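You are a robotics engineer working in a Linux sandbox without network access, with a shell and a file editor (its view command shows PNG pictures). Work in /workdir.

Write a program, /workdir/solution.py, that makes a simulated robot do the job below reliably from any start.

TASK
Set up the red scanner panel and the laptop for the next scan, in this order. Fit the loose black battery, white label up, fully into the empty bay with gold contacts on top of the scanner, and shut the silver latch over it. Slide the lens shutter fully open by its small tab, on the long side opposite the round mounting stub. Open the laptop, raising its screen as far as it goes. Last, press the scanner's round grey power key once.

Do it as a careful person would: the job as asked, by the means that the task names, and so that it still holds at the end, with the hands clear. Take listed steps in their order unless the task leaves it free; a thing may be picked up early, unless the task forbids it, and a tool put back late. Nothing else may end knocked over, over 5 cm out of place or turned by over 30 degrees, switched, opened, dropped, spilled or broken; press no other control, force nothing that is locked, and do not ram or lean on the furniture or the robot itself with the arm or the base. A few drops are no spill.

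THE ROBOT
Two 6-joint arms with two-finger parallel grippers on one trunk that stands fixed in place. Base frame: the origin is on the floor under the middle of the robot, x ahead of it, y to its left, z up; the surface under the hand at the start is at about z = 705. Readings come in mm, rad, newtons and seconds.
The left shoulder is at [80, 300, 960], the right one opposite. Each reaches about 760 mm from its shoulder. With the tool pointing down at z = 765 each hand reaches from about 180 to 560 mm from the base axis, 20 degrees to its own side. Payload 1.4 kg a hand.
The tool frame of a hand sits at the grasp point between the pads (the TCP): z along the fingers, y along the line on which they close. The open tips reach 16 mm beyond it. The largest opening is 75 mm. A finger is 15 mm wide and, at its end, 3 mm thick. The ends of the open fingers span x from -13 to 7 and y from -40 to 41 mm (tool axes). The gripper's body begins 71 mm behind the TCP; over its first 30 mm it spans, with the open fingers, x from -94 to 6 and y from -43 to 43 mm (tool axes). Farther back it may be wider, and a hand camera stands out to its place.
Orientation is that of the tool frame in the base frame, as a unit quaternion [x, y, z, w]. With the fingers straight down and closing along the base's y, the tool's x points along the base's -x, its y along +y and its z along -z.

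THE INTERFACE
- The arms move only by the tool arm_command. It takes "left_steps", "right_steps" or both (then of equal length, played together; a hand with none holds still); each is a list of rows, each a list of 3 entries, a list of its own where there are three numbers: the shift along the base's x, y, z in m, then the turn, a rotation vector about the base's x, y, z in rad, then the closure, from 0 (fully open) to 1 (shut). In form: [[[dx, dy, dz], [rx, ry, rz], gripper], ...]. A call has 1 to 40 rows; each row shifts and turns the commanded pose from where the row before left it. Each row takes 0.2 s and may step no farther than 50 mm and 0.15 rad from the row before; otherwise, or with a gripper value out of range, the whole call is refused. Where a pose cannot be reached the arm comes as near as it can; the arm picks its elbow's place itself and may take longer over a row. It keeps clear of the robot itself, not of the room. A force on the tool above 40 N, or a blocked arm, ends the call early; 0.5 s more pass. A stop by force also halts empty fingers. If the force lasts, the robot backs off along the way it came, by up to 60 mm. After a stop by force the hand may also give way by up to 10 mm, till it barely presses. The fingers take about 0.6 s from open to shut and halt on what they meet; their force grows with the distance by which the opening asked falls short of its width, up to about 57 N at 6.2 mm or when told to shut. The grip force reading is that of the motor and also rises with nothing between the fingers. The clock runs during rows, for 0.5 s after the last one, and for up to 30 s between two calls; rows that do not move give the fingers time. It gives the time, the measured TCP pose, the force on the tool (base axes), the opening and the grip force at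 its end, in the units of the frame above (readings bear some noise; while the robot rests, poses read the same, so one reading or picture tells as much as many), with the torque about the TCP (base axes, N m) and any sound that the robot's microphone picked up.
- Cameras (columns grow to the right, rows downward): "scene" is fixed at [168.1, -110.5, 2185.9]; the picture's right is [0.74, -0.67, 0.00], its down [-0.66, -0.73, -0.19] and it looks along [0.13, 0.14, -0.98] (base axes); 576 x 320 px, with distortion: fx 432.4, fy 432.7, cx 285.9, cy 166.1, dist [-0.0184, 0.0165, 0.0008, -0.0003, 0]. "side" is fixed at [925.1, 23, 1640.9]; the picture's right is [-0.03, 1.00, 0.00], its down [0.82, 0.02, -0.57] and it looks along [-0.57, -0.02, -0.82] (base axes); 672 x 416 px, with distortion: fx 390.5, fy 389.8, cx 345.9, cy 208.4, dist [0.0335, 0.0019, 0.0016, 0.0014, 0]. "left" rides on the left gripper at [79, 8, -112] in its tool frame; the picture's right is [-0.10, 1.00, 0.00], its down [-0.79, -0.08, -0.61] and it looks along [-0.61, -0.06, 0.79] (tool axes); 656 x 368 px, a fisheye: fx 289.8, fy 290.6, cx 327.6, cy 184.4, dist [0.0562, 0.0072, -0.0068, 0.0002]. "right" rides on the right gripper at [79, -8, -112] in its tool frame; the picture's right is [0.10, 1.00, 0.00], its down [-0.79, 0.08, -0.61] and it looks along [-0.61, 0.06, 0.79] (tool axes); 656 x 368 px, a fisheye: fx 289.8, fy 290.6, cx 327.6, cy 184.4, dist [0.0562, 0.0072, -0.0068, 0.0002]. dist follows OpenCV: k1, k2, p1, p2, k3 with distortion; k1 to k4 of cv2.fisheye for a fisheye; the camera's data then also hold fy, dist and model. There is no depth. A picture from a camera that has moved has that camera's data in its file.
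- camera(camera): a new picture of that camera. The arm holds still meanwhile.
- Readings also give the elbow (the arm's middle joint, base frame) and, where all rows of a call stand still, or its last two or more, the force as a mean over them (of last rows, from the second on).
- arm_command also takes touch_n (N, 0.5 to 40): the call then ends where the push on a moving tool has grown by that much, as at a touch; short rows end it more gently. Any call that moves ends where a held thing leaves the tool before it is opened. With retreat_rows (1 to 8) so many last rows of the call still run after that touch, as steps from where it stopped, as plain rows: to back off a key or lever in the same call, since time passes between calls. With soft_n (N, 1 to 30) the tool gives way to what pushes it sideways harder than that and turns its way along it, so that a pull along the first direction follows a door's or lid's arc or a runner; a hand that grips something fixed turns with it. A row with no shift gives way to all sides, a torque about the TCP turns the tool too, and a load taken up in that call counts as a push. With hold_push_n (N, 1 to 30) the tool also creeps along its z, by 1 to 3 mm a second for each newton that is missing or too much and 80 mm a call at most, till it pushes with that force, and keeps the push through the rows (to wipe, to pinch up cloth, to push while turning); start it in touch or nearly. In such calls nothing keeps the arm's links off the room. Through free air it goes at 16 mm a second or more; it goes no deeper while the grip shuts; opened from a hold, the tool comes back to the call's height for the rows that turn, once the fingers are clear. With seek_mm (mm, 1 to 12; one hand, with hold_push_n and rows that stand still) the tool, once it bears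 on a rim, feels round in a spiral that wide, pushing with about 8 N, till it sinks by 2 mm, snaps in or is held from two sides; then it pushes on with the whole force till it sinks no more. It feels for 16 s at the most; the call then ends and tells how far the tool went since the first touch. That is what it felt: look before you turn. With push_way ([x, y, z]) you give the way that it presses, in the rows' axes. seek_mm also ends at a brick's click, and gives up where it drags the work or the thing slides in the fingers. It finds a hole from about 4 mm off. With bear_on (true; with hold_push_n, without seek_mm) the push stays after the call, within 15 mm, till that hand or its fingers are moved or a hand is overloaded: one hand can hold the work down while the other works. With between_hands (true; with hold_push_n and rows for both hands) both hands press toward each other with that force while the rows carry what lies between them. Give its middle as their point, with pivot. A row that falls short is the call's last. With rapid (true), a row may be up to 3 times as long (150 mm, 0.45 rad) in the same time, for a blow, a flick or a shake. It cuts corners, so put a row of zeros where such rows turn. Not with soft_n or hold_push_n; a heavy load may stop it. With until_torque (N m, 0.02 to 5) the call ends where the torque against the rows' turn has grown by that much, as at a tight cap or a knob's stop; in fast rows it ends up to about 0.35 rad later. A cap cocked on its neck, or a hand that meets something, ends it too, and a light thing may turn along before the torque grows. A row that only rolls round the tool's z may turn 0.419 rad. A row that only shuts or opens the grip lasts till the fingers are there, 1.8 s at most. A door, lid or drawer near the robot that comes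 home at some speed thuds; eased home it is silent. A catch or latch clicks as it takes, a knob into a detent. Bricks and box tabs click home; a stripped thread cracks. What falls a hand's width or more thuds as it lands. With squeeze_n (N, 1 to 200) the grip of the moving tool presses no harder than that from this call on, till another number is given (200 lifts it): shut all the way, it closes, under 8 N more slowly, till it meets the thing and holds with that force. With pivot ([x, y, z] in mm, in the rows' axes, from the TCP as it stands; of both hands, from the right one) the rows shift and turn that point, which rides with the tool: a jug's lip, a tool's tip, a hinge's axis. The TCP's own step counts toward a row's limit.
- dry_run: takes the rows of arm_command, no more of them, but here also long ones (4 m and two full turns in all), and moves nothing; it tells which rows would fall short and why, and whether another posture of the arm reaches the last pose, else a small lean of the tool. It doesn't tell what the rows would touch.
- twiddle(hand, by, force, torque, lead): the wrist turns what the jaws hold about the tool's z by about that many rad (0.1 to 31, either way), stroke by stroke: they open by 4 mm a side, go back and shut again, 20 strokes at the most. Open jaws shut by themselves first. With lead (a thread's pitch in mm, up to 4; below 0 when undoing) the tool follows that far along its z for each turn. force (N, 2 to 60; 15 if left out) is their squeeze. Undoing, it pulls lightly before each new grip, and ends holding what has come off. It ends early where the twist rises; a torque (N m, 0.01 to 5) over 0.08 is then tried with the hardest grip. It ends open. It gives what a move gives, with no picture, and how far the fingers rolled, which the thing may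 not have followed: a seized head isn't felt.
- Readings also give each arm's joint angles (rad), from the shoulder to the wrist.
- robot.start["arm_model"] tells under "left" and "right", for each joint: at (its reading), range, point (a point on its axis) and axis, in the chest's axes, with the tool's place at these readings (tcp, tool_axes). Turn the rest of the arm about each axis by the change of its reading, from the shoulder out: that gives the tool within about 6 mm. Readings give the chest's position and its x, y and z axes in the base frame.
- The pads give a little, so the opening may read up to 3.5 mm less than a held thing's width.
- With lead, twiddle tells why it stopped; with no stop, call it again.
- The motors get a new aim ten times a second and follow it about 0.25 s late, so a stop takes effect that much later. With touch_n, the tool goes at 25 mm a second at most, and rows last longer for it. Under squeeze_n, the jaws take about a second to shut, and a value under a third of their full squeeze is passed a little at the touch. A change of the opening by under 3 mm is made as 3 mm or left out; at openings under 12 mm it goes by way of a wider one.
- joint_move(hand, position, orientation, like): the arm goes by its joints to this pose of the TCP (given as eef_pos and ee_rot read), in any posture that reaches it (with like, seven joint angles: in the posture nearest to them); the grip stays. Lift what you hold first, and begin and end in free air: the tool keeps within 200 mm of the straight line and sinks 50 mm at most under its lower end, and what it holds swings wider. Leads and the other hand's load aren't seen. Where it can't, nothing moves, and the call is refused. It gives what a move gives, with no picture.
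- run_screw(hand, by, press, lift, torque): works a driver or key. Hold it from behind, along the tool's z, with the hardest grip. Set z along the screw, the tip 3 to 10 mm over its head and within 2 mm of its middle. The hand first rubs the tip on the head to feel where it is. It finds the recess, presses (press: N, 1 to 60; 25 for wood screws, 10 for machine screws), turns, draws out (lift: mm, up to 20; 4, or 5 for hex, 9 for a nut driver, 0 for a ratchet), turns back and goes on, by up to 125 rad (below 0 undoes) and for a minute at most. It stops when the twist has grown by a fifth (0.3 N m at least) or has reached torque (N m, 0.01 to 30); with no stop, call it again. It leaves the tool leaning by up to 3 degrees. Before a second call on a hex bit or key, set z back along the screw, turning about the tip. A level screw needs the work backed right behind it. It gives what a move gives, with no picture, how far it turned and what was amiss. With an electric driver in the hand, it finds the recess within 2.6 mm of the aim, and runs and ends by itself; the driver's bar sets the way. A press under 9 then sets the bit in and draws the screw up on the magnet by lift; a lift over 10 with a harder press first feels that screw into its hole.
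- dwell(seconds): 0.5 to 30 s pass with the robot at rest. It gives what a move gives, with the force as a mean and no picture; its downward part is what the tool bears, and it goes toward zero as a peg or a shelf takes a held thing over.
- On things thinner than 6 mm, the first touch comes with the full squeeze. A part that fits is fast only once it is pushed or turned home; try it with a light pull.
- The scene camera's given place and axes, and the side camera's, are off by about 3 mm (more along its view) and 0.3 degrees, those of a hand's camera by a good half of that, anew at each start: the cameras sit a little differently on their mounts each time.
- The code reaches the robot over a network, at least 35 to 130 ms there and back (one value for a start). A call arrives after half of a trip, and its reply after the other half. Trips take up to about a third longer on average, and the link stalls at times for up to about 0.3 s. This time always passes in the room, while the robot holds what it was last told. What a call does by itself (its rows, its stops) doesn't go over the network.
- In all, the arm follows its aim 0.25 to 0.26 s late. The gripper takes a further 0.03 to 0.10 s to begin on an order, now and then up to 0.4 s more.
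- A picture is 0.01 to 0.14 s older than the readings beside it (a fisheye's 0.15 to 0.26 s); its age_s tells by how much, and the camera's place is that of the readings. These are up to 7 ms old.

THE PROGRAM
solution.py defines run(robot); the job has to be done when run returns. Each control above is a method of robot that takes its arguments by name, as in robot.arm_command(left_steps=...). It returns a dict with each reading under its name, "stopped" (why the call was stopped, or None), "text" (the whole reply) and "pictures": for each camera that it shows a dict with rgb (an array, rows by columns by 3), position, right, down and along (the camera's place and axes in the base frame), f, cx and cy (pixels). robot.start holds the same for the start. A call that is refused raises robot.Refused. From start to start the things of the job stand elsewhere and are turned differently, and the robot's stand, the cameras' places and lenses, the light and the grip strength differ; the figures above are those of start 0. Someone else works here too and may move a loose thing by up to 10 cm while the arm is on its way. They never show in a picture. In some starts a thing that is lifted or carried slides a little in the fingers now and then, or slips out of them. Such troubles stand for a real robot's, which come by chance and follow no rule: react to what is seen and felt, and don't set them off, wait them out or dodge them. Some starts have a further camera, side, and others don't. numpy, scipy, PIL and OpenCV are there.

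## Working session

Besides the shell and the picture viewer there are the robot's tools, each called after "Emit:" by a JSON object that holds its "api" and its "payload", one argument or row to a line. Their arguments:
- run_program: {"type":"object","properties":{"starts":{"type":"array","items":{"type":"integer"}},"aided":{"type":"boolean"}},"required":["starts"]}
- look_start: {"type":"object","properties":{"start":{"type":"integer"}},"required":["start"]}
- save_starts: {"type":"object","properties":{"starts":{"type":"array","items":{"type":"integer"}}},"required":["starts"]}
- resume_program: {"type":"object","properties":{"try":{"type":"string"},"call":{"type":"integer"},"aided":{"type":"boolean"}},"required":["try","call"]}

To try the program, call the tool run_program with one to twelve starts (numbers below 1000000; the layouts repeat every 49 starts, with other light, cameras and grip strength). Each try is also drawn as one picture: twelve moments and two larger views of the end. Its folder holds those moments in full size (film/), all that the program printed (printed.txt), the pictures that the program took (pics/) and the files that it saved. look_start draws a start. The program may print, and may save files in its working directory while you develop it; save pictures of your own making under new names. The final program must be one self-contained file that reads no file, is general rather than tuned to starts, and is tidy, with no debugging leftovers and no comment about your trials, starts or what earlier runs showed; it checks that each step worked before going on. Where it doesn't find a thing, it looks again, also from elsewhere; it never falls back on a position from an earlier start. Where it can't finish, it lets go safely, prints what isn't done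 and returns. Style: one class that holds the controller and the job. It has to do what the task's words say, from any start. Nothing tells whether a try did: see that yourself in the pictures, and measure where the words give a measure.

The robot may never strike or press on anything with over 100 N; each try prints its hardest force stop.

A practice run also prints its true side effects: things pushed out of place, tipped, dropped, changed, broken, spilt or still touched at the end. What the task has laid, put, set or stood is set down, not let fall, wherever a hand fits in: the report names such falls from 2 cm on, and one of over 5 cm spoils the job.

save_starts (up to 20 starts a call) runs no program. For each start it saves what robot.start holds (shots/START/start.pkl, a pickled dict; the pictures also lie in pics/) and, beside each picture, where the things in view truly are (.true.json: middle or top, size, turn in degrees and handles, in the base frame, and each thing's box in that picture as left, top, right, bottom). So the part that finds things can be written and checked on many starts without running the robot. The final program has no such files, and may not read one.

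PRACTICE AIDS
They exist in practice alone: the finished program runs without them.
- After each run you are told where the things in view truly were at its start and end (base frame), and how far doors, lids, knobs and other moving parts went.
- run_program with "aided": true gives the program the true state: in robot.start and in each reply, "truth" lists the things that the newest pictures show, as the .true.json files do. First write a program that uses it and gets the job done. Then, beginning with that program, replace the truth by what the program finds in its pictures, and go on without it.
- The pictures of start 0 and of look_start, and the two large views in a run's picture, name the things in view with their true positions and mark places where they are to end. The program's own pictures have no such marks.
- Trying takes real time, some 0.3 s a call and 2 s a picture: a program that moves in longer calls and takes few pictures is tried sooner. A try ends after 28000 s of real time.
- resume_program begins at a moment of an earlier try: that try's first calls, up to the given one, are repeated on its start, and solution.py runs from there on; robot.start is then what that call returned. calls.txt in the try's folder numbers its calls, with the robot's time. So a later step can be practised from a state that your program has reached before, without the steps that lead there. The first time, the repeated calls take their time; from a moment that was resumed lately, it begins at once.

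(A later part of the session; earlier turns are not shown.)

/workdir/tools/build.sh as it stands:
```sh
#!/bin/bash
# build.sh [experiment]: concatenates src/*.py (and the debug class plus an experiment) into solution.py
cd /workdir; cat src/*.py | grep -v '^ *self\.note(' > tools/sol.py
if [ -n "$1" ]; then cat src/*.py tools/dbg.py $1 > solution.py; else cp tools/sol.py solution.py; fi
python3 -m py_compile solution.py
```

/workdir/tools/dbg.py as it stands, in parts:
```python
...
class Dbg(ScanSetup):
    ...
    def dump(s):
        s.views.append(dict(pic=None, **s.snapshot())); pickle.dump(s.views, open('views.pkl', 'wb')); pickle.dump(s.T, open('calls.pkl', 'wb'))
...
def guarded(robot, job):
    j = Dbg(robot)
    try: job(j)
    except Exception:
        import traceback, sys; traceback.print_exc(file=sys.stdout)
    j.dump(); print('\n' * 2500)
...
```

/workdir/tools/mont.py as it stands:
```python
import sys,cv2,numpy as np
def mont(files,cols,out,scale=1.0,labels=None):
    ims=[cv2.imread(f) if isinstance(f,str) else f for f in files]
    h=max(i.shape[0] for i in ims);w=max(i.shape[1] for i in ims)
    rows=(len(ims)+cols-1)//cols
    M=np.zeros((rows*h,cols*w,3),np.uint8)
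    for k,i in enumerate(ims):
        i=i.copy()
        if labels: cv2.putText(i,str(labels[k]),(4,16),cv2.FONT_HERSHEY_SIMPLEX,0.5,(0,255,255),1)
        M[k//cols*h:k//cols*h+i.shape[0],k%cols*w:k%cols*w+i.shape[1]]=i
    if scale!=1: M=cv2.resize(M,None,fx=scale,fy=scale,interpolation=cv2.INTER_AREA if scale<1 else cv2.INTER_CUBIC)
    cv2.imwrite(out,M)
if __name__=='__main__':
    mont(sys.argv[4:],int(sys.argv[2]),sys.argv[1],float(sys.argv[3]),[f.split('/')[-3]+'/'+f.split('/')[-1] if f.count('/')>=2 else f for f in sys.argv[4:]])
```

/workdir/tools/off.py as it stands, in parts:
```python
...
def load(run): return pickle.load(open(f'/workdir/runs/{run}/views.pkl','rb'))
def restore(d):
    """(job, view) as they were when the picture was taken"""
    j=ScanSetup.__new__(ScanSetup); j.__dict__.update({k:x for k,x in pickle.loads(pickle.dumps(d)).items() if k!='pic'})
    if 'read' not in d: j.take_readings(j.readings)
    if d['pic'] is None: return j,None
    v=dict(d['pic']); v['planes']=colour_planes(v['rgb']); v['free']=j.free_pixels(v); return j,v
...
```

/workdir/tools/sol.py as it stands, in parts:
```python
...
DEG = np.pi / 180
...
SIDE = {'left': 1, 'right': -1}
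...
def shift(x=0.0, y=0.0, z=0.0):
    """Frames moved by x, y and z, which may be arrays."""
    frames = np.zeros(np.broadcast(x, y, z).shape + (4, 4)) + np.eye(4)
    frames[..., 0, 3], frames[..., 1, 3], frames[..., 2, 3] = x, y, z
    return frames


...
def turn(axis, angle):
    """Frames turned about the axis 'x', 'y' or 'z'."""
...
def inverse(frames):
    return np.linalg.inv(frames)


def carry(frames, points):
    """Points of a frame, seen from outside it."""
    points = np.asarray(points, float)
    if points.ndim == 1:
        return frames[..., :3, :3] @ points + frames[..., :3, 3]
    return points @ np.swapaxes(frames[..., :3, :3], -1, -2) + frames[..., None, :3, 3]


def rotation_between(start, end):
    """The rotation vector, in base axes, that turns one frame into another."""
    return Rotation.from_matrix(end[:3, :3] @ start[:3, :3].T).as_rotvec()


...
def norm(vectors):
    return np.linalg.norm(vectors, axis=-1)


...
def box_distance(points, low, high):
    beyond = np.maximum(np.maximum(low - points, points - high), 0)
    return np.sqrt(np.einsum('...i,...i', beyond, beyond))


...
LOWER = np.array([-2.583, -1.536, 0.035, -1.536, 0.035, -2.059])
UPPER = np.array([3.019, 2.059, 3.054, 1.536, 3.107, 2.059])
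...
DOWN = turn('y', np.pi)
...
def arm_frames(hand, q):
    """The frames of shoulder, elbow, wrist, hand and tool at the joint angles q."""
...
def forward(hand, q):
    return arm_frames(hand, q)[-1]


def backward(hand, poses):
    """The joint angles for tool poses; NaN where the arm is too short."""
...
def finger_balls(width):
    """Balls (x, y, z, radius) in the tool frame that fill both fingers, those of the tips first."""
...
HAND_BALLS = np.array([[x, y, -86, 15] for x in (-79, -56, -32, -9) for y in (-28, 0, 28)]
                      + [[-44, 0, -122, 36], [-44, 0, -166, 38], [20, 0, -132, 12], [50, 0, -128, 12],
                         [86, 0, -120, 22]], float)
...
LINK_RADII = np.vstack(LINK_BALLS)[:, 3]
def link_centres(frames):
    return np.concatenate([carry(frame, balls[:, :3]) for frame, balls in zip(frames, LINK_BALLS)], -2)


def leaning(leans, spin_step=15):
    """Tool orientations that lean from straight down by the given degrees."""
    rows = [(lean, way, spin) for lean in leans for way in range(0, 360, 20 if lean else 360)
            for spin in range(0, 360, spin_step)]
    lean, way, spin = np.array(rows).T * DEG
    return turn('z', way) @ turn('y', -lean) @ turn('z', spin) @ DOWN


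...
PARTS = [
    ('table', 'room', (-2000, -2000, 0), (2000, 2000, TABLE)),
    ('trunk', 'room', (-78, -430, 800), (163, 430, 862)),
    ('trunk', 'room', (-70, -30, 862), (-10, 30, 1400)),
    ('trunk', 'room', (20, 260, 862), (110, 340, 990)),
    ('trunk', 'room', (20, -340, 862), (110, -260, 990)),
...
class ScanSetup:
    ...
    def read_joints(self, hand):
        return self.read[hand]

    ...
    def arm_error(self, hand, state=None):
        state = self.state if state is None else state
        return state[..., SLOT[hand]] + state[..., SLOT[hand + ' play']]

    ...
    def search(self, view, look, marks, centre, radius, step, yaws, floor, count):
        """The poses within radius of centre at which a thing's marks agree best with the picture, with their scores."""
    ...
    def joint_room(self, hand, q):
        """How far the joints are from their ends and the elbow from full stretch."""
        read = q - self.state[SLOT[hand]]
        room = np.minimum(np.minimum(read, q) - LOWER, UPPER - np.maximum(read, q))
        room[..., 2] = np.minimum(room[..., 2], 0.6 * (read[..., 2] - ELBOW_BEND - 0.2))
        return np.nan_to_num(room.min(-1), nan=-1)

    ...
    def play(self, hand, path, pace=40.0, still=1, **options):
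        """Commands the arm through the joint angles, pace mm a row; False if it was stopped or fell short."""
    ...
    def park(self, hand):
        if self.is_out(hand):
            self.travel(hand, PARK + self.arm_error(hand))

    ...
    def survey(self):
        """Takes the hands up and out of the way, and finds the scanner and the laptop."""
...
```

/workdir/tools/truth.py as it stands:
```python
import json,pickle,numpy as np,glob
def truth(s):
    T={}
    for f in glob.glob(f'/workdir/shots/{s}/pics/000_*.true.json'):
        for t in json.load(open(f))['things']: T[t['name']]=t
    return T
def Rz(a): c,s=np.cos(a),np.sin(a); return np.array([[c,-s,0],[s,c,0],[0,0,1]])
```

View /workdir/runs/049_start295/film.png

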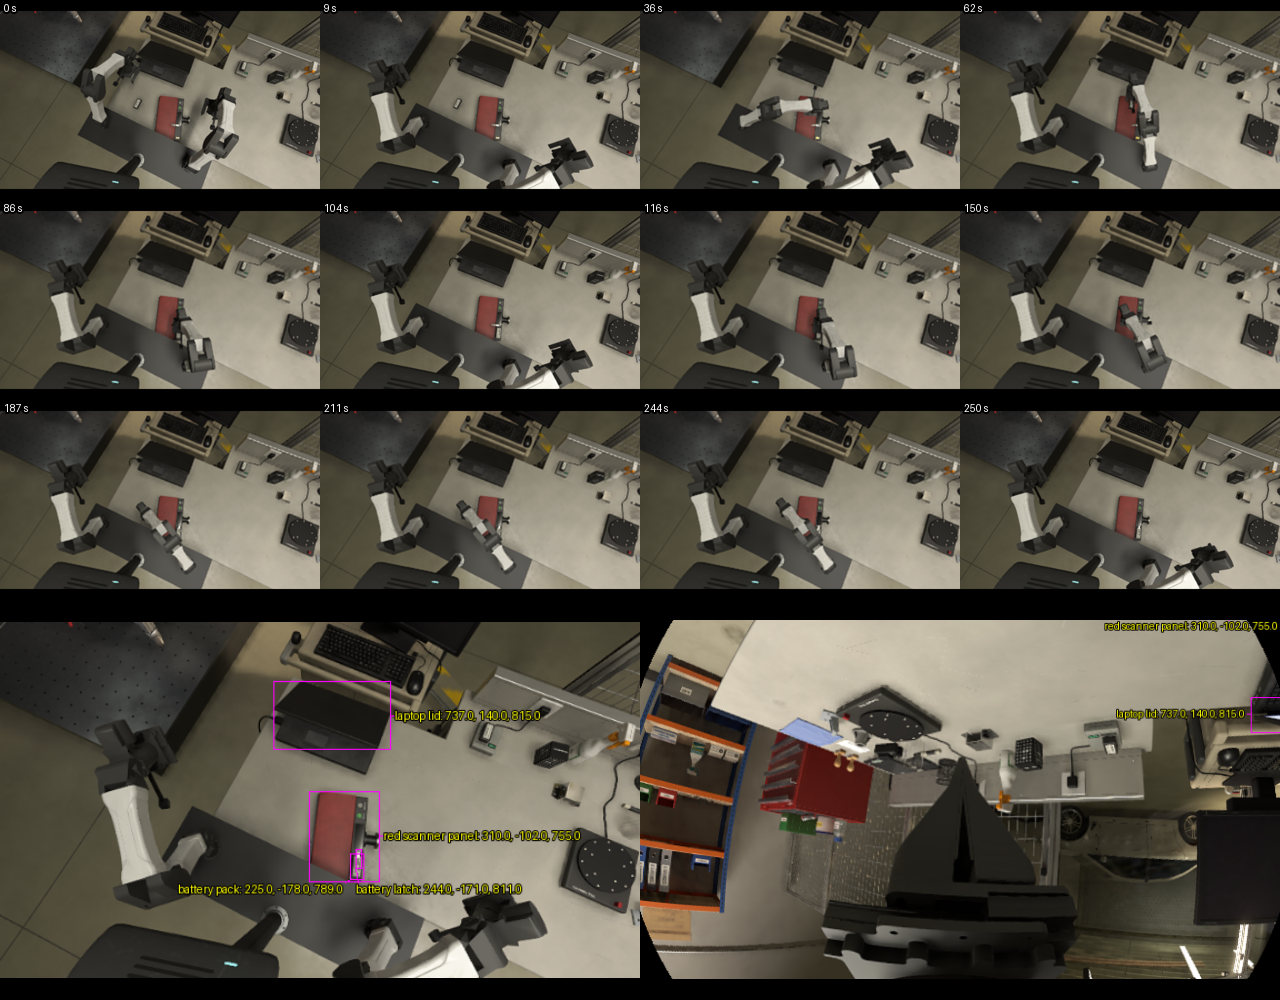

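```bash
cd /workdir && tools/pr 049_start295 200 | awk '/DONE shut the latch/{f=1} f' | head -60; head -c 600 runs/049_start295/calls.txt; echo; grep -n "18[3-9]\.\|19[0-5]\." runs/049_start295/calls.txt | cut -c1-420 | head -30; ls runs/049_start295
```

```text
DONE shut the latch t168
  see 37 right ('scanner',) 1.00 42 True
  see 38 right ('scanner',) 1.00 39 True
push 1/3 of 42 0.0 N soft 7.3 w 0.0 r t177 err [ 0.3  0.1 -0.4] [ 0.5 -0.3  0.1] F [1.9, 2.1, -1.1] w 0.0 33.1
push 10/4 of 42 1.8 N soft 7.3 w -0.1 r t178 err [ 0.8 -0.   0.4] [-0.2  1.   0.3] F [3.4, 3.7, -2.3] w 0.0 32.6
push 22/24 of 42 0.9 N soft 7.1 w 0.0 r t179 err [-0.2  0.3  0.5] [ 0.5 -0.3  0.4] F [3.3, 2.7, -1.9] w 0.0 33.0
push 34/32 of 42 1.2 N soft 7.1 w 0.2 r t180 err [0.  0.5 0.3] [0.2 0.2 0.3] F [4.0, 4.8, -3.1] w 0.0 32.7
push 35/37 of 42 0.9 N soft 7.0 w 0.3 r t182 err [-0.4  0.5  0.2] [ 0.6 -0.4  0.1] F [3.5, 3.3, -2.0] w 0.0 32.8
push 37/38 of 42 2.7 N soft 7.0 w 0.3 r t182 err [-0.   1.1 -0.1] [ 0.9 -0.2  0.1] F [4.0, 1.5, -1.4] w 0.0 33.3
push 36/40 of 42 2.9 N soft 7.0 w 0.3 r t184 err [-0.9  0.9  0. ] [ 0.8 -0.3  0.1] F [5.6, 2.0, -3.0] w 0.0 32.5
  !! right 184.3 None 
push 36/39 of 42 4.9 N soft 7.0 w 0.3 r t184 err [-0.9  0.9  0. ] [ 0.8 -0.3  0.1] F [5.0, 1.5, -2.5] w 0.0 33.0
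  !! right 185.2 None 
push 36/39 of 42 4.0 N soft 7.0 w 0.3 r t185 err [-0.9  0.9  0. ] [ 0.8 -0.3  0.1] F [5.1, 1.9, -1.4] w 0.0 33.1
  !! right 186.0 None 
push 36/39 of 42 3.2 N soft 7.0 w 0.3 r t186 err [-0.9  0.9  0. ] [ 0.8 -0.3  0.1] F [5.2, 1.7, -2.7] w 0.0 32.6
  !! right 186.8 None 
push 36/39 of 42 2.5 N soft 7.0 w 0.3 r t187 err [-0.9  0.9  0. ] [ 0.8 -0.3  0.1] F [6.0, 2.0, -2.5] w 0.0 33.1
  !! right 187.6 None 
push 36/39 of 42 2.0 N soft 7.0 w 0.3 r t188 err [-0.9  0.9  0. ] [ 0.8 -0.3  0.1] F [5.0, 2.6, -2.5] w 0.0 32.2
  !! right 189.3 None 
  !! right 190.2 None 
  !! right 191.0 None 
  !! right 191.8 None 
  !! right 192.7 None 
Mishap: the right arm finds no free way
  !! right 194.3 None 
  see 40 scene ('scanner',) 0.91 106 True
  see 40 side ('scanner',) 0.81 64 True
  see 42 scene ('laptop',) 0.94 47 True
  see 42 side ('laptop',) 0.62 5 False
  see 43 right ('scanner',) 1.00 40 True
  see 44 right ('scanner',) 1.00 36 True
push 3/3 of 14 0.0 N soft 7.1 w 0.0 r t212 err [-0.2  0.3  0.4] [-0.   0.1 -0. ] F [2.8, 6.8, -2.3] w 0.0 32.7
push 6/6 of 14 0.0 N soft 7.1 w 0.1 r t213 err [-0.5  1.2  0.3] [0.  0.1 0.1] F [2.5, 2.3, -2.2] w 0.0 32.5
push 7/9 of 14 0.0 N soft 7.0 w 0.2 r t214 err [-0.4  1.1  0.1] [ 0.2 -0.   0.1] F [3.1, 3.7, -2.0] w 0.0 32.9
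push 8/10 of 14 1.8 N soft 7.1 w 0.3 r t215 err [-0.8  1.1  0.4] [0.3 0.2 0.2] F [4.8, 5.0, -0.4] w 0.0 32.8
  !! right 215.8 None 
push 9/11 of 14 3.6 N soft 7.1 w 0.4 r t216 err [-0.5  1.5 -0.2] [0.3 0.4 0.2] F [6.2, 3.8, -1.2] w 0.0 32.5
  !! right 216.7 None 
push 9/12 of 14 2.9 N soft 7.1 w 0.4 r t217 err [-0.5  1.4 -0.3] [0.3 0.4 0.2] F [6.4, 3.9, -1.1] w 0.0 33.0
  !! right 217.5 None 
push 9/12 of 14 2.3 N soft 7.0 w 0.4 r t218 err [-0.4  1.3 -0.2] [0.3 0.3 0.2] F [6.1, 4.8, -1.1] w 0.0 32.6
  !! right 218.3 None 
push 9/12 of 14 1.8 N soft 7.0 w 0.4 r t218 err [-0.5  1.3 -0.2] [0.3 0.3 0.1] F [5.3, 3.7, -2.6] w 0.0 32.8
  !! right 219.1 None 
push 9/12 of 14 1.5 N soft 7.0 w 0.4 r t219 err [-0.5  1.3 -0.2] [0.3 0.3 0.1] F [5.3, 3.4, -0.4] w 0.0 33.2
  !! right 220.7 None 
  !! right 221.7 None 
  !! right 222.5 None 
  !! right 223.3 None 
  !! right 224.1 None 
Mishap: the right arm finds no free way
  !! right 225.8 None 
  see 46 scene ('scanner',) 0.91 105 True
  see 46 side ('scanner',) 0.81 63 True
  see 48 scene ('laptop',) 0.94 47 True
  see 48 side ('laptop',) 0.00 0 False
  see 49 right ('scanner',) 1.00 39 True
  see 50 right ('scanner',) 1.00 36 True
1 1.4 s arm_command
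2 4.2 s arm_command
3 5.7 s arm_command
4 8.5 s arm_command
5 8.6 s camera
6 8.7 s camera
7 9.0 s camera
8 9.2 s camera
9 9.5 s camera
10 9.6 s camera
11 13.6 s arm_command
12 13.7 s camera
13 18.5 s arm_command
14 18.6 s camera
15 20.3 s arm_command
16 22.9 s arm_command
17 23.0 s camera
18 24.8 s arm_command
19 24.9 s camera
20 26.3 s arm_command
21 27.3 s arm_command
22 28.9 s arm_command
23 30.3 s arm_command
24 30.4 s camera
25 36.3 s arm_command
26 36.4 s camera
27 37.8 s arm_command
28 40.0 s arm_command
29 40.8 s arm_command
30 42.4 s arm_command
31 43.8 s arm_comma
143:143 183.5 s arm_command
144:144 184.3 s arm_command
145:145 185.2 s arm_command
146:146 186.0 s arm_command
147:147 186.8 s arm_command
148:148 187.6 s arm_command
149:149 188.4 s arm_command
150:150 189.3 s arm_command
151:151 190.2 s arm_command
152:152 191.0 s arm_command
153:153 191.8 s arm_command
154:154 192.7 s arm_command
155:155 193.5 s arm_command
156:156 194.3 s arm_command
calls.pkl
calls.txt
film
film.png
pics
printed.txt
solution.py
views.pkl
```

```bash
cd /workdir && cat > /tmp/a.py <<'E'
from off import *
T=pickle.load(open('/workdir/runs/049_start295/calls.pkl','rb'))
for h,t,aim,read,F,tq,w in T:
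    if 176<t<196: print(h,t,np.round(aim,3),np.round(read,3),np.round(forward(h,read)[:3,3]))
print(LOWER,UPPER)
V=load('049_start295')
for i in (39,40,41): print(V[i]['readings']['t'], V[i]['readings']['text'][:1500]); 
E
tools/py < /tmp/a.py
```

```text
right 176.8 [ 1.096  0.777  1.657  0.634  1.551 -0.413] [ 1.087  0.798  1.637  0.642  1.55  -0.422] [254.  38. 754.]
right 177.9 [ 1.103  0.78   1.668  0.676  1.522 -0.404] [ 1.096  0.793  1.645  0.66   1.536 -0.417] [246.  35. 755.]
right 179.3 [ 1.136  0.733  1.748  0.61   1.543 -0.373] [ 1.126  0.75   1.723  0.604  1.55  -0.389] [233.  31. 755.]
right 180.5 [ 1.151  0.717  1.78   0.599  1.528 -0.357] [ 1.145  0.733  1.758  0.595  1.545 -0.368] [221.  28. 755.]
right 181.5 [ 1.159  0.707  1.799  0.583  1.542 -0.349] [ 1.15   0.723  1.776  0.575  1.552 -0.36 ] [220.  28. 755.]
right 182.5 [ 1.167  0.713  1.809  0.623  1.507 -0.34 ] [ 1.151  0.719  1.784  0.569  1.546 -0.358] [219.  27. 755.]
right 183.5 [ 1.171  0.703  1.818  0.618  1.505 -0.335] [ 1.152  0.719  1.784  0.569  1.548 -0.358] [219.  28. 755.]
right 184.3 [ 1.152  0.719  1.784  0.569  1.548 -0.358] [ 1.152  0.719  1.784  0.569  1.548 -0.358] [219.  28. 755.]
right 185.2 [ 1.152  0.719  1.784  0.569  1.548 -0.358] [ 1.152  0.719  1.784  0.569  1.548 -0.358] [219.  28. 755.]
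right 186.0 [ 1.152  0.719  1.784  0.569  1.548 -0.358] [ 1.152  0.719  1.784  0.569  1.548 -0.358] [219.  28. 755.]
right 186.8 [ 1.152  0.719  1.784  0.569  1.548 -0.358] [ 1.152  0.719  1.784  0.569  1.548 -0.358] [219.  28. 755.]
right 187.6 [ 1.152  0.719  1.784  0.569  1.548 -0.358] [ 1.152  0.719  1.784  0.569  1.548 -0.358] [219.  28. 755.]
right 188.4 [ 1.152  0.719  1.784  0.569  1.548 -0.358] [ 1.152  0.719  1.784  0.569  1.548 -0.358] [219.  28. 755.]
right 189.3 [ 1.152  0.718  1.784  0.569  1.548 -0.358] [ 1.152  0.718  1.784  0.569  1.548 -0.358] [219.  28. 755.]
right 190.2 [ 1.152  0.715  1.79   0.56   1.559 -0.321] [ 1.152  0.715  1.79   0.56   1.559 -0.321] [219.  28. 755.]
right 191.0 [ 1.152  0.715  1.79   0.56   1.559 -0.321] [ 1.152  0.715  1.79   0.56   1.559 -0.321] [219.  28. 755.]
right 191.8 [ 1.152  0.715  1.79   0.56   1.559 -0.321] [ 1.152  0.715  1.79   0.56   1.559 -0.321] [219.  28. 755.]
right 192.7 [ 1.152  0.715  1.79   0.56   1.559 -0.321] [ 1.152  0.715  1.79   0.56   1.559 -0.321] [219.  28. 755.]
right 193.5 [ 1.152  0.715  1.79   0.56   1.559 -0.321] [ 1.152  0.715  1.79   0.56   1.559 -0.321] [219.  28. 755.]
right 194.3 [ 1.152  0.714  1.791  0.56   1.559 -0.321] [ 1.152  0.714  1.791  0.56   1.559 -0.321] [219.  27. 755.]
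[-2.583 -1.536  0.035 -1.536  0.035 -2.059] [3.019 2.059 3.054 1.536 3.107 2.059]
199.6 t: 199.6
left_eef_pos: [246.2, 473.6, 1071.5]
left_ee_rot: [-0.337, 0.864, 0.137, 0.349]
left_ft_force: [0.6, 0.9, 0.9]
left_ft_torque: [-0.01, 0.03, 0.03]
left_width: 51.9
left_finger_force: 0.0
left_joint angles: [-0.75, -0.545, 0.0, 1.995, 0.923, 1.569, -0.005]
left_elbow: [-24.9, 220.0, 1185.9]
right_eef_pos: [226.4, -486.9, 1074.3]
right_ee_rot: [0.336, 0.874, -0.088, 0.34]
right_ft_force: [0.8, 0.7, -0.5]
right_ft_torque: [-0.04, -0.05, 0.04]
right_width: 0.0
right_finger_force: 33.0
right_joint angles: [-0.965, -0.487, 0.0, 1.925, 1.016, 1.346, -0.15]
right_elbow: [1.1, -215.1, 1193.2]
right joints allow a turn about the tool's z of: [2.443, -2.094]
chest position: [0.1, 0.0, 959.8]
chest axes: [[1.0, 0.0, 0.0], [0.0, 1.0, 0.0], [0.0, 0.0, 1.0]]
199.6 t: 199.6
left_eef_pos: [246.2, 473.6, 1071.5]
left_ee_rot: [-0.337, 0.864, 0.137, 0.349]
left_ft_force: [0.6, 0.9, 0.9]
left_ft_torque: [-0.01, 0.03, 0.03]
left_width: 51.9
left_finger_force: 0.0
left_joint angles: [-0.75, -0.545, 0.0, 1.995, 0.923, 1.569, -0.005]
left_elbow: [-24.9, 220.0, 1185.9]
right_eef_pos: [226.4, -486.9, 1074.3]
right_ee_rot: [0.336, 0.874, -0.088, 0.34]
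right_ft_force: [0.8, 0.7, -0.5]
right_ft_torque: [-0.04, -0.05, 0.04]
right_width: 0.0
right_finger_force: 33.0
right_joint angles: [-0.965, -0.487, 0.0, 1.925, 1.016, 1.346, -0.15]
right_elbow: [1.1, -215.1, 1193.2]
right joints allow a turn about the tool's z of: [2.443, -2.094]
chest position: [0.1, 0.0, 959.8]
chest axes: [[1.0, 0.0, 0.0], [0.0, 1.0, 0.0], [0.0, 0.0, 1.0]]
199.6 t: 199.6
left_eef_pos: [246.2, 473.6, 1071.5]
left_ee_rot: [-0.337, 0.864, 0.137, 0.349]
left_ft_force: [0.6, 0.9, 0.9]
left_ft_torque: [-0.01, 0.03, 0.03]
left_width: 51.9
left_finger_force: 0.0
left_joint angles: [-0.75, -0.545, 0.0, 1.995, 0.923, 1.569, -0.005]
left_elbow: [-24.9, 220.0, 1185.9]
right_eef_pos: [226.4, -486.9, 1074.3]
right_ee_rot: [0.336, 0.874, -0.088, 0.34]
right_ft_force: [0.8, 0.7, -0.5]
right_ft_torque: [-0.04, -0.05, 0.04]
right_width: 0.0
right_finger_force: 33.0
right_joint angles: [-0.965, -0.487, 0.0, 1.925, 1.016, 1.346, -0.15]
right_elbow: [1.1, -215.1, 1193.2]
right joints allow a turn about the tool's z of: [2.443, -2.094]
chest position: [0.1, 0.0, 959.8]
chest axes: [[1.0, 0.0, 0.0], [0.0, 1.0, 0.0], [0.0, 0.0, 1.0]]
```

```bash
cd /workdir && cat > /tmp/a.py <<'E'
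from off import *
V=load('049_start295'); j,v=restore(V[38])
q=np.array([1.152,0.719,1.784,0.569,1.548,-0.358])
print(np.round(j.arm_error('right')/DEG,1))
for qq in (q,q+j.arm_error('right')):
  arm=arm_frames('right',qq); balls=np.vstack([finger_balls(0),HAND_BALLS]); c=np.vstack([carry(arm[-1],balls[:,:3]),link_centres(arm)]); r=np.r_[balls[:,3],LINK_RADII]
  print(np.round(arm[-1],2))
  for part,name,low,high in PARTS[1:5]:
    d=box_distance(c,low,high)-r; k=d[:-10].argmin(); print(low,high,round(d[k],1),k,len(balls),np.round(c[k]), np.round(d[-10:]))
E
tools/py < /tmp/a.py; ls exp; grep -n "dry_run" -r exp/*.py | head
```

```text
[-0.2 -0.2 -0.1  3.   0.8 -4. ]
[[-6.0000e-02 -1.0000e+00  1.0000e-02  2.1852e+02]
 [-1.0000e+00  6.0000e-02  7.0000e-02  2.7530e+01]
 [-7.0000e-02 -0.0000e+00 -1.0000e+00  7.5505e+02]
 [ 0.0000e+00  0.0000e+00  0.0000e+00  1.0000e+00]]
(-78, -430, 800) (163, 430, 862) 12.5 89 95 [190.  32. 841.] [214. 247. 292. 244. 199. 152. 106.  80.  69.  77.]
(-70, -30, 862) (-10, 30, 1400) 162.2 96 95 [ 108. -191. 1073.] [142. 125. 138. 150. 163. 178. 189. 196. 225. 242.]
(20, 260, 862) (110, 340, 990) 165.3 80 95 [195. 102. 847.] [393. 369. 356. 307. 265. 225. 192. 196. 165. 154.]
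(20, -340, 862) (110, -260, 990) 11.7 95 95 [  92. -228. 1028.] [124. 169. 241. 238. 246. 267. 292. 301. 352. 377.]
[[ 1.0000e-02 -1.0000e+00  0.0000e+00  2.2030e+02]
 [-1.0000e+00 -1.0000e-02  2.0000e-02  1.5400e+01]
 [-2.0000e-02 -0.0000e+00 -1.0000e+00  7.5807e+02]
 [ 0.0000e+00  0.0000e+00  0.0000e+00  1.0000e+00]]
(-78, -430, 800) (163, 430, 862) 13.7 80 95 [192.  92. 846.] [214. 247. 293. 245. 200. 154. 108.  81.  68.  76.]
(-70, -30, 862) (-10, 30, 1400) 162.7 96 95 [ 109. -192. 1073.] [142. 126. 139. 150. 164. 179. 190. 197. 224. 241.]
(20, 260, 862) (110, 340, 990) 172.3 80 95 [192.  92. 846.] [394. 370. 357. 308. 266. 226. 193. 199. 168. 157.]
(20, -340, 862) (110, -260, 990) 11.7 95 95 [  92. -228. 1028.] [124. 169. 241. 238. 246. 267. 293. 299. 349. 374.]
all.py
e1.py
e10.py
e11.py
e12.py
e13.py
e14.py
e15.py
e16.py
e17.py
e18.py
e19.py
e2.py
e3.py
e4.py
e5.py
e6.py
e7.py
e8.py
e9.py
keylib.py
```

```bash
cd /workdir && cat > exp/e20.py <<'E'
def run(robot): guarded(robot, job)
def job(j):
    hand='right'; here=forward(hand,j.read_joints(hand))
    for k,(z,spin) in enumerate(((755,90),(755,0),(800,90))):
        P=shift(300,28,z)@turn('z',spin*DEG)@DOWN
        rows=[[((P-here)[:3,3]/1000).tolist(),rotation_between(here,P).tolist(),1]]+[[[-0.005,0,0],[0,0,0],1]]*30
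        r=j.robot.dry_run(right_steps=rows)
        print({k:v for k,v in r.items() if k not in ('pictures','text','truth')}); print(r['text'])
E
tools/build.sh exp/e20.py
```

```text
(no output)
```

Emit:
{"api": "run_program", "payload": {
  "starts": [1],
  "aided": true
}}

```text
start 1: the program ran to its end; ended at 0 s after 3 calls; force stops 0; side effects: none; picture: runs/050_start1/film.png
truly, at the start (base frame, mm): red scanner panel middle [310.0, -102.0, 755.0], turned 108.0 degrees; battery latch middle [264.0, -130.0, 811.0], turned to 90.0 degrees (shut 0.0, open 90.0); lens shutter middle [283.0, 21.0, 742.0], slid to 0.0 (shut 0.0, open 34.0); laptop lid middle [737.0, 140.0, 815.0], turned to 30.0 degrees (shut 0.0, open 110.0); scanner power key middle [438.0, -101.0, 775.0], slid to -0.0 (shut 0.0, open 2.0); scanner scan key middle [401.0, -114.0, 775.0], slid to -0.0 (shut 0.0, open 2.0); battery pack middle [300.0, 200.0, 720.0], turned -90.0 degrees; laptop space key middle [698.0, 196.0, 738.0], slid to -0.0 (shut 0.0, open 2.0); laptop middle [714.0, 168.0, 725.0], turned -87.0 degrees; laptop cord middle [616.0, 431.0, 540.0]; laptop enter key middle [742.0, 60.0, 738.0], slid to -0.0 (shut 0.0, open 2.0)
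truly, at the end (base frame, mm): red scanner panel middle [310.0, -102.0, 755.0], turned 108.0 degrees; battery latch middle [264.0, -130.0, 811.0], turned to 90.0 degrees (shut 0.0, open 90.0); lens shutter middle [283.0, 21.0, 742.0], slid to 0.0 (shut 0.0, open 34.0); laptop lid middle [737.0, 140.0, 815.0], turned to 30.0 degrees (shut 0.0, open 110.0); scanner power key middle [438.0, -101.0, 775.0], slid to -0.0 (shut 0.0, open 2.0); scanner scan key middle [401.0, -114.0, 775.0], slid to -0.0 (shut 0.0, open 2.0); battery pack middle [300.0, 200.0, 720.0], turned -90.0 degrees; laptop space key middle [698.0, 196.0, 738.0], slid to -0.0 (shut 0.0, open 2.0); laptop middle [714.0, 168.0, 725.0], turned -87.0 degrees; laptop cord middle [616.0, 431.0, 540.0]; laptop enter key middle [742.0, 60.0, 738.0], slid to -0.0 (shut 0.0, open 2.0)
truly, parts that move: battery latch turns from 0 (shut) to 90 (open) degrees: 90 at the start, 90 to 90 on the way, 90 at the end; lens shutter slides from 0 (shut) to 34 (open) mm: 0 at the start, 0 to 0 on the way, 0 at the end; laptop lid turns from 0 (shut) to 110 (open) degrees: 30 at the start, 30 to 30 on the way, 30 at the end; scanner power key slides from 0 (shut) to 2 (open) mm: -0 at the start, -0 to -0 on the way, -0 at the end; scanner scan key slides from 0 (shut) to 2 (open) mm: -0 at the start, -0 to -0 on the way, -0 at the end; laptop space key slides from 0 (shut) to 2 (open) mm: -0 at the start, -0 to -0 on the way, -0 at the end; laptop enter key slides from 0 (shut) to 2 (open) mm: -0 at the start, -0 to -0 on the way, -0 at the end
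```

```bash
cd /workdir && tools/pr "" 1500
```

```text
/workdir/runs/050_start1
{'stopped': None, 'right hand would fall short': "row 17, 18, 19, 20, 21, 22, 23, 24, 25, 26, 27, 28, 29, 30, 31 (row 17: the arm would meet the robot's body; short by 7.0 mm and 0.0 rad; no clear posture reaches the last pose from here)"}
right hand would fall short: row 17, 18, 19, 20, 21, 22, 23, 24, 25, 26, 27, 28, 29, 30, 31 (row 17: the arm would meet the robot's body; short by 7.0 mm and 0.0 rad; no clear posture reaches the last pose from here)
{'stopped': None, 'right hand would fall short': "row 28, 29, 30, 31 (row 28: the arm would meet the robot's body; short by 7.0 mm and 0.0 rad; no clear posture reaches the last pose from here; it does with the tool turned by [0.0, 0.524, 0.0] rad about the base axes)"}
right hand would fall short: row 28, 29, 30, 31 (row 28: the arm would meet the robot's body; short by 7.0 mm and 0.0 rad; no clear posture reaches the last pose from here; it does with the tool turned by [0.0, 0.524, 0.0] rad about the base axes)
{'stopped': None, 'right hand would fall short': "row 17, 18, 19, 20, 21, 22, 23, 24, 25, 26, 27, 28, 29, 30, 31 (row 17: the arm would meet the robot's body; short by 7.0 mm and 0.0 rad; no clear posture reaches the last pose from here)"}
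right hand would fall short: row 17, 18, 19, 20, 21, 22, 23, 24, 25, 26, 27, 28, 29, 30, 31 (row 17: the arm would meet the robot's body; short by 7.0 mm and 0.0 rad; no clear posture reaches the last pose from here)
```

```bash
cd /workdir && cat > exp/e20.py <<'E'
def run(robot): guarded(robot, job)
def job(j):
    import re
    rng=np.random.default_rng(3); out=[]
    j.survey()
    for hand in SIDE:
      j.play(hand,[np.array([0.2,0.5,1.7,0.9,np.pi/2,0])]); here=forward(hand,j.aim[hand])
      turns=leaning((0,10,20,30,45,60),15)
      n=0
      while n<260:
        R=turns[rng.integers(len(turns))]
        P=shift(340,SIDE[hand]*rng.uniform(-60,420),rng.uniform(720,850))@R
        path=shift(-6.0*np.arange(39))@P; q=backward(hand,path); room=j.joint_room(hand,q)
        if room[:24].min()<0.05 or norm(rotation_between(here,P))>2.6: continue
        n+=1
        rows=[[((P-here)[:3,3]/1000).tolist(),rotation_between(here,P).tolist(),1]]+[[[-0.006,0,0],[0,0,0],1]]*38
        r=j.robot.dry_run(**{hand+'_steps':rows})
        out.append((hand,P,r['text']))
      j.park(hand)
    pickle.dump(out,open('map.pkl','wb'))
E
tools/build.sh exp/e20.py
```

```text
(no output)
```

Emit:
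{"api": "run_program", "payload": {
  "starts": [1],
  "aided": true
}}

```text
start 1: the program ran to its end; ended at 56 s after 532 calls; force stops 0; side effects: none; picture: runs/051_start1/film.png
truly, at the start (base frame, mm): red scanner panel middle [310.0, -102.0, 755.0], turned 108.0 degrees; battery latch middle [264.0, -130.0, 811.0], turned to 90.0 degrees (shut 0.0, open 90.0); lens shutter middle [283.0, 21.0, 742.0], slid to 0.0 (shut 0.0, open 34.0); laptop lid middle [737.0, 140.0, 815.0], turned to 30.0 degrees (shut 0.0, open 110.0); scanner power key middle [438.0, -101.0, 775.0], slid to -0.0 (shut 0.0, open 2.0); scanner scan key middle [401.0, -114.0, 775.0], slid to -0.0 (shut 0.0, open 2.0); battery pack middle [300.0, 200.0, 720.0], turned -90.0 degrees; laptop space key middle [698.0, 196.0, 738.0], slid to -0.0 (shut 0.0, open 2.0); laptop middle [714.0, 168.0, 725.0], turned -87.0 degrees; laptop cord middle [616.0, 431.0, 540.0]; laptop enter key middle [742.0, 60.0, 738.0], slid to -0.0 (shut 0.0, open 2.0)
truly, at the end (base frame, mm): red scanner panel middle [310.0, -102.0, 755.0], turned 108.0 degrees; battery latch middle [264.0, -130.0, 811.0], turned to 90.0 degrees (shut 0.0, open 90.0); lens shutter middle [283.0, 21.0, 742.0], slid to 0.0 (shut 0.0, open 34.0); laptop lid middle [737.0, 140.0, 815.0], turned to 30.0 degrees (shut 0.0, open 110.0); scanner power key middle [438.0, -101.0, 775.0], slid to -0.0 (shut 0.0, open 2.0); battery pack middle [300.0, 200.0, 720.0], turned -90.0 degrees
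truly, parts that move: battery latch turns from 0 (shut) to 90 (open) degrees: 90 at the start, 90 to 90 on the way, 90 at the end; lens shutter slides from 0 (shut) to 34 (open) mm: 0 at the start, 0 to 0 on the way, 0 at the end; laptop lid turns from 0 (shut) to 110 (open) degrees: 30 at the start, 30 to 30 on the way, 30 at the end; scanner power key slides from 0 (shut) to 2 (open) mm: -0 at the start, -0 to -0 on the way, -0 at the end; scanner scan key slides from 0 (shut) to 2 (open) mm: -0 at the start, -0 to -0 on the way, -0 at the end; laptop space key slides from 0 (shut) to 2 (open) mm: -0 at the start, -0 to -0 on the way, -0 at the end; laptop enter key slides from 0 (shut) to 2 (open) mm: -0 at the start, -0 to -0 on the way, -0 at the end
```

```bash
cd /workdir && tools/pr "" 300; cat > /tmp/a.py <<'E'
from off import *
import re,collections
M=pickle.load(open('/workdir/runs/051_start1/map.pkl','rb'))
C=collections.Counter(); rows=[]
low,high=PARTS[1][2:]
for hand,P,text in M:
    m=re.search(r'\(row (\d+): ([^;]*); short by ([\d.]+) mm',text)
    if not m: C[text[:60]]+=1; continue
    C[m[2]]+=1
    k=int(m[1]); 
    if 'body' not in m[2] or k==1: continue
    Q=shift(-6*(k-1)+3)@P; q=backward(hand,Q); arm=arm_frames(hand,q)
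    g=lambda c,r:(box_distance(c,low,high)-r).min()
    fb=finger_balls(0); L=link_centres(arm)
    H=HAND_BALLS
    rows.append([g(carry(Q,fb[:,:3]),fb[:,3]),g(carry(Q,H[:12,:3]),H[:12,3]),g(carry(Q,H[12:14,:3]),H[12:14,3]),g(carry(Q,H[14:,:3]),H[14:,3]),g(L[4:9],LINK_RADII[4:9]),g(L[9:],LINK_RADII[9:]),*Q[:3,3],float(m[3]),*(carry(inverse(Q),Q[:3,3]-[1,0,0]))*10])
print(C); rows=np.array(rows); np.set_printoptions(suppress=True,linewidth=200)
pickle.dump(rows,open('/tmp/rows.pkl','wb'))
near=rows[:,[0,1,2,4,5]].min(1); print(np.percentile(near,[0,5,25,50,75,95,99,100]))
print('fing body motor cam fore wrist x y z short dir'); print(np.round(rows[np.argsort(-near)][:30]).astype(int))
print(np.round(rows[np.argsort(near)][:10]).astype(int))
E
tools/py < /tmp/a.py
```

```text
/workdir/runs/051_start1
Counter({"the arm would meet the robot's body": 520})
[-15.98018671  -3.8596952   15.1367117   23.28814047  32.91162366  83.85438881  94.26528912  98.9295265 ]
fing body motor cam fore wrist x y z short dir
[[ 104   99  101   -8  128  115  283    0  724    6   10    0   -2]
 [ 103   98  101   -7  117  110  283 -411  732    6   10    0   -2]
 [ 106   97  105   -7  131  120  295  396  727    7    9    4   -4]
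 [ 103   97   98   -9  142  122  289    3  755    8   10    1   -2]
 [ 101   95  105   -5  136  122  283 -160  737    3   10    2   -2]
 [ 107   98   95   -9  116  106  301   67  768    8    9    0   -4]
 [  97   93   94  -11  122  109  277 -223  773    8   10   -1   -2]
 [ 101   93   95   -8  107  101  289  -95  756    7    9   -2   -2]
 [ 102   93   91  -13  130  112  295  410  760    7    9    0   -4]
 [ 105   91   95   -9  154  123  319  -29  822    6    7   -2   -7]
 [ 104   91   98   -6  124  113  301   19  782    7    9    3   -4]
 [  92   90  108   -7  129  120  253 -200  722    5   10   -1    1]
 [  90   90  105  -10  153  135  241  322  723    7   10   -2    2]
 [ 103   99  100   -5   89   95  283  140  774    3   10    1   -2]
 [ 100   89  102   -5  152  128  289  -34  767    6    9   -3   -2]
 [ 100   89   93   -5  110  102  289  394  744    6    9    3   -2]
 [  92   88  106   -8  140  125  265  180  731    6   10   -2    0]
 [  99   88   93   -6  132  115  289   50  744    4    9   -3   -3]
 [  88   87  108   -6  133  123  253 -215  725    4   10    2    1]
 [  96   87   99   -4  121  111  277 -190  727    6    9   -3   -1]
 [ 100   86  103   -8  146  130  313 -125  843    3    7    3   -7]
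 [  91   85  100  -14  141  125  271 -372  756    7   10   -2   -1]
 [  99   85   96   -7  107  102  295  -45  796    4    9    4   -4]
 [  87   85  100  -15  145  127  259  206  746    8   10    1    0]
 [  97   84  101   -2  138  123  289 -419  770    5    9   -4   -3]
 [  84   84  101  -14  143  126  253  -10  738    8   10   -1    0]
 [  95   84   96   -3  123  110  271 -328  725    5    9   -4   -1]
 [  94   83   96  -11  119  109  283   16  766    8    9    3   -2]
 [  94   83   86  -11   98   93  283    4  739    8    9   -3   -2]
 [  97   83   98  -13  146  128  301  194  806    4    8   -2   -5]]
[[  42   14  -16   42   28    7  283   43  742    8   -3   -8   -5]
 [  38   10  -16   20   46   -3  247  -38  744    8    0   -9   -4]
 [  61   31  -15   44   30   12  319   31  801    8   -3   -5   -8]
 [  76   44  -15   32   25    8  313   84  780    6   -1   -6   -8]
 [  59   28  -14   43   43   14  283 -216  776    7   -1    8   -5]
 [  65   35  -14   11   46    3  289   30  761    6    2    7   -7]
 [  34    1  -13   64   40   13  271 -212  777    6   -6    7   -4]
 [  34    3  -13    0   22    3  229   33  722    5    4    9   -4]
 [  43   14  -12   37   39   13  253  261  773    7   -1   -9   -4]
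 [  13   -6  -12   70   26    7  277   -9  750    7   -7    6   -4]]
```

```bash
cd /workdir && cat > /tmp/a.py <<'E'
from off import *
import re,itertools
np.set_printoptions(suppress=True,linewidth=200)
M=pickle.load(open('/workdir/runs/051_start1/map.pkl','rb'))
low,high=PARTS[1][2:]; G=[];QQ=[]
for hand,P,text in M:
    m=re.search(r'\(row (\d+): ([^;]*); short by ([\d.]+) mm',text); k=int(m[1])
    if k==1: continue
    Q=shift(-6*(k-1)+3)@P; q=backward(hand,Q); arm=arm_frames(hand,q)
    g=lambda c,r:(box_distance(c,low,high)-r)
    L=link_centres(arm); H=HAND_BALLS
    G.append([*[g(carry(Q,fb[:,:3]),fb[:,3]).min() for fb in (finger_balls(0),finger_balls(75))],g(carry(Q,H[:12,:3]),H[:12,3]).min(),*g(carry(Q,H[12:,:3]),H[12:,3]),g(L[4:9],LINK_RADII[4:9]).min(),*g(L[9:],LINK_RADII[9:])]); QQ.append(Q)
G=np.array(G); names='f0 f75 body m1 m2 st1 st2 cam fore w1 w2 w3'.split()
print(len(G)); 
for n,c in zip(names,G.T): print(n,np.round(np.percentile(c,[0,1,5,10,25,50])))
# present model
cur=np.min(np.c_[G[:,0]-1,G[:,2:8]-5,G[:,8:]-8],1); print('present clearance at refusal',np.round(np.percentile(cur,[0,5,25,50,75,90,95,99,100])))
for row,Q in sorted(zip(np.c_[cur,G].tolist(),QQ),key=lambda r:-r[0][0])[:25]: print(np.round(row).astype(int),np.round(Q[:3,3]),np.round(-Q[0,:3],1))
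E
tools/py < /tmp/a.py
```

```text
516
f0 [-6. -2.  8. 14. 26. 35.]
f75 [-7. -5. -3. -2.  0.  3.]
body [-6. -2.  6. 12. 19. 29.]
m1 [-6.  2. 13. 25. 43. 58.]
m2 [-16. -14.   4.  30.  60.  80.]
st1 [-8.  3. 23. 32. 50. 64.]
st2 [-12.   1.  14.  21.  32.  54.]
cam [-21. -15. -12.  -9.   1.  38.]
fore [  3.  12.  39.  73. 106. 133.]
w1 [ -2.   4.  19.  55.  86. 110.]
w2 [ -3.  10.  37.  60.  93. 116.]
w3 [  3.  18.  52.  72. 107. 131.]
present clearance at refusal [-26. -18.  -8.   9.  20.  28.  32.  37.  55.]
[ 55  56  45  70 105 135 103  92  72 197 170 175 194] [229. 309. 842.] [ 1.  -0.3 -0.1]
[ 51  66  62  75 106 133  94  79  56 191 166 176 196] [ 241. -305.  832.] [ 1.   0.1 -0.1]
[ 42  47  44  53  85 111  75  64  47 171 145 153 173] [217. 298. 809.] [ 1.  -0.1  0. ]
[ 40  49  20  45  77 100  93  91  78 169 139 129 143] [235. 330. 847.] [ 0.7  0.6 -0.3]
[ 39  40  30  55  89 120  88  78  54 184 157 157 173] [217. 373. 835.] [ 1.   0.3 -0.2]
[ 37  38   4  42  73  97  84  73  48 154 129 142 162] [ 193. -374.  755.] [ 0.3 -0.8  0.5]
[ 36  38   4  41  71  98  90  86  76 124 112 139 157] [181. -44. 738.] [0.2 0.7 0.7]
[ 35  36   2  42  74 104  84  71  44 165 138 145 165] [ 199. -278.  778.] [0.3 0.8 0.5]
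[ 35  36   0  42  71  93  83  75  55 124 110 138 158] [205.  43. 791.] [ 0.2 -0.9  0.4]
[ 34  35  -2  45  74 104 116 118 109 168 140 144 162] [199. 363. 782.] [-0.2 -0.7  0.7]
[ 34  38   3  39  73 101  85  86  84 158 133 144 161] [ 205. -396.  771.] [-0.1 -0.9  0.4]
[ 34  35  -1  52  82 114 103  95  74 167 144 141 152] [205.  59. 795.] [ 0.2 -0.8  0.5]
[ 33  34   0  43  74 110  91  81  55 176 147 144 159] [217. 254. 827.] [ 0.2 -1.  -0. ]
[ 33  36  -1  38  67 102  90  83  62 168 140 138 155] [ 205. -309.  801.] [ 0.1 -0.9  0.3]
[ 33  34  -1  65  88 127 121 117 100 196 167 154 167] [205. 206. 838.] [0.  0.9 0.3]
[ 33  34   2  39  64  91  93  90  77 144 122 132 152] [ 181. -145.  758.] [ 0.  -0.7  0.7]
[ 33  34   0  55  81 118 111 107  91 186 156 150 166] [ 205. -211.  840.] [ 0.3 -0.9  0.1]
[ 33  34   2  44  72 105 102 102  91 168 141 118 122] [205. -99. 831.] [0.5 0.9 0.2]
[ 33  34   0  40  65 102  97  94  77 170 140 134 151] [217. 242. 825.] [ 0.  1. -0.]
[ 33  35   1  38  62  99  95  91  75 166 137 130 144] [211. 340. 812.] [0.  1.  0.2]
[ 33  34   0  53  80 119 105  98  77 187 158 139 146] [211. -33. 843.] [-0.1 -1.  -0. ]
[ 33  34  -1  72  98 137 123 115  93 207 177 161 173] [205. 202. 846.] [0.1 0.9 0.3]
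[ 32  39  15  37  73  99  83  75  54 164 136 136 153] [ 229. -328.  845.] [ 0.8  0.5 -0.4]
[ 32  33  -1  56  80 120 112 108  92 186 158 144 154] [ 205. -148.  829.] [-0.1  0.9  0.3]
[ 32  33   0  43  74 106  95  89  70 166 140 130 141] [205. 123. 807.] [ 0.4 -0.9  0.3]
```

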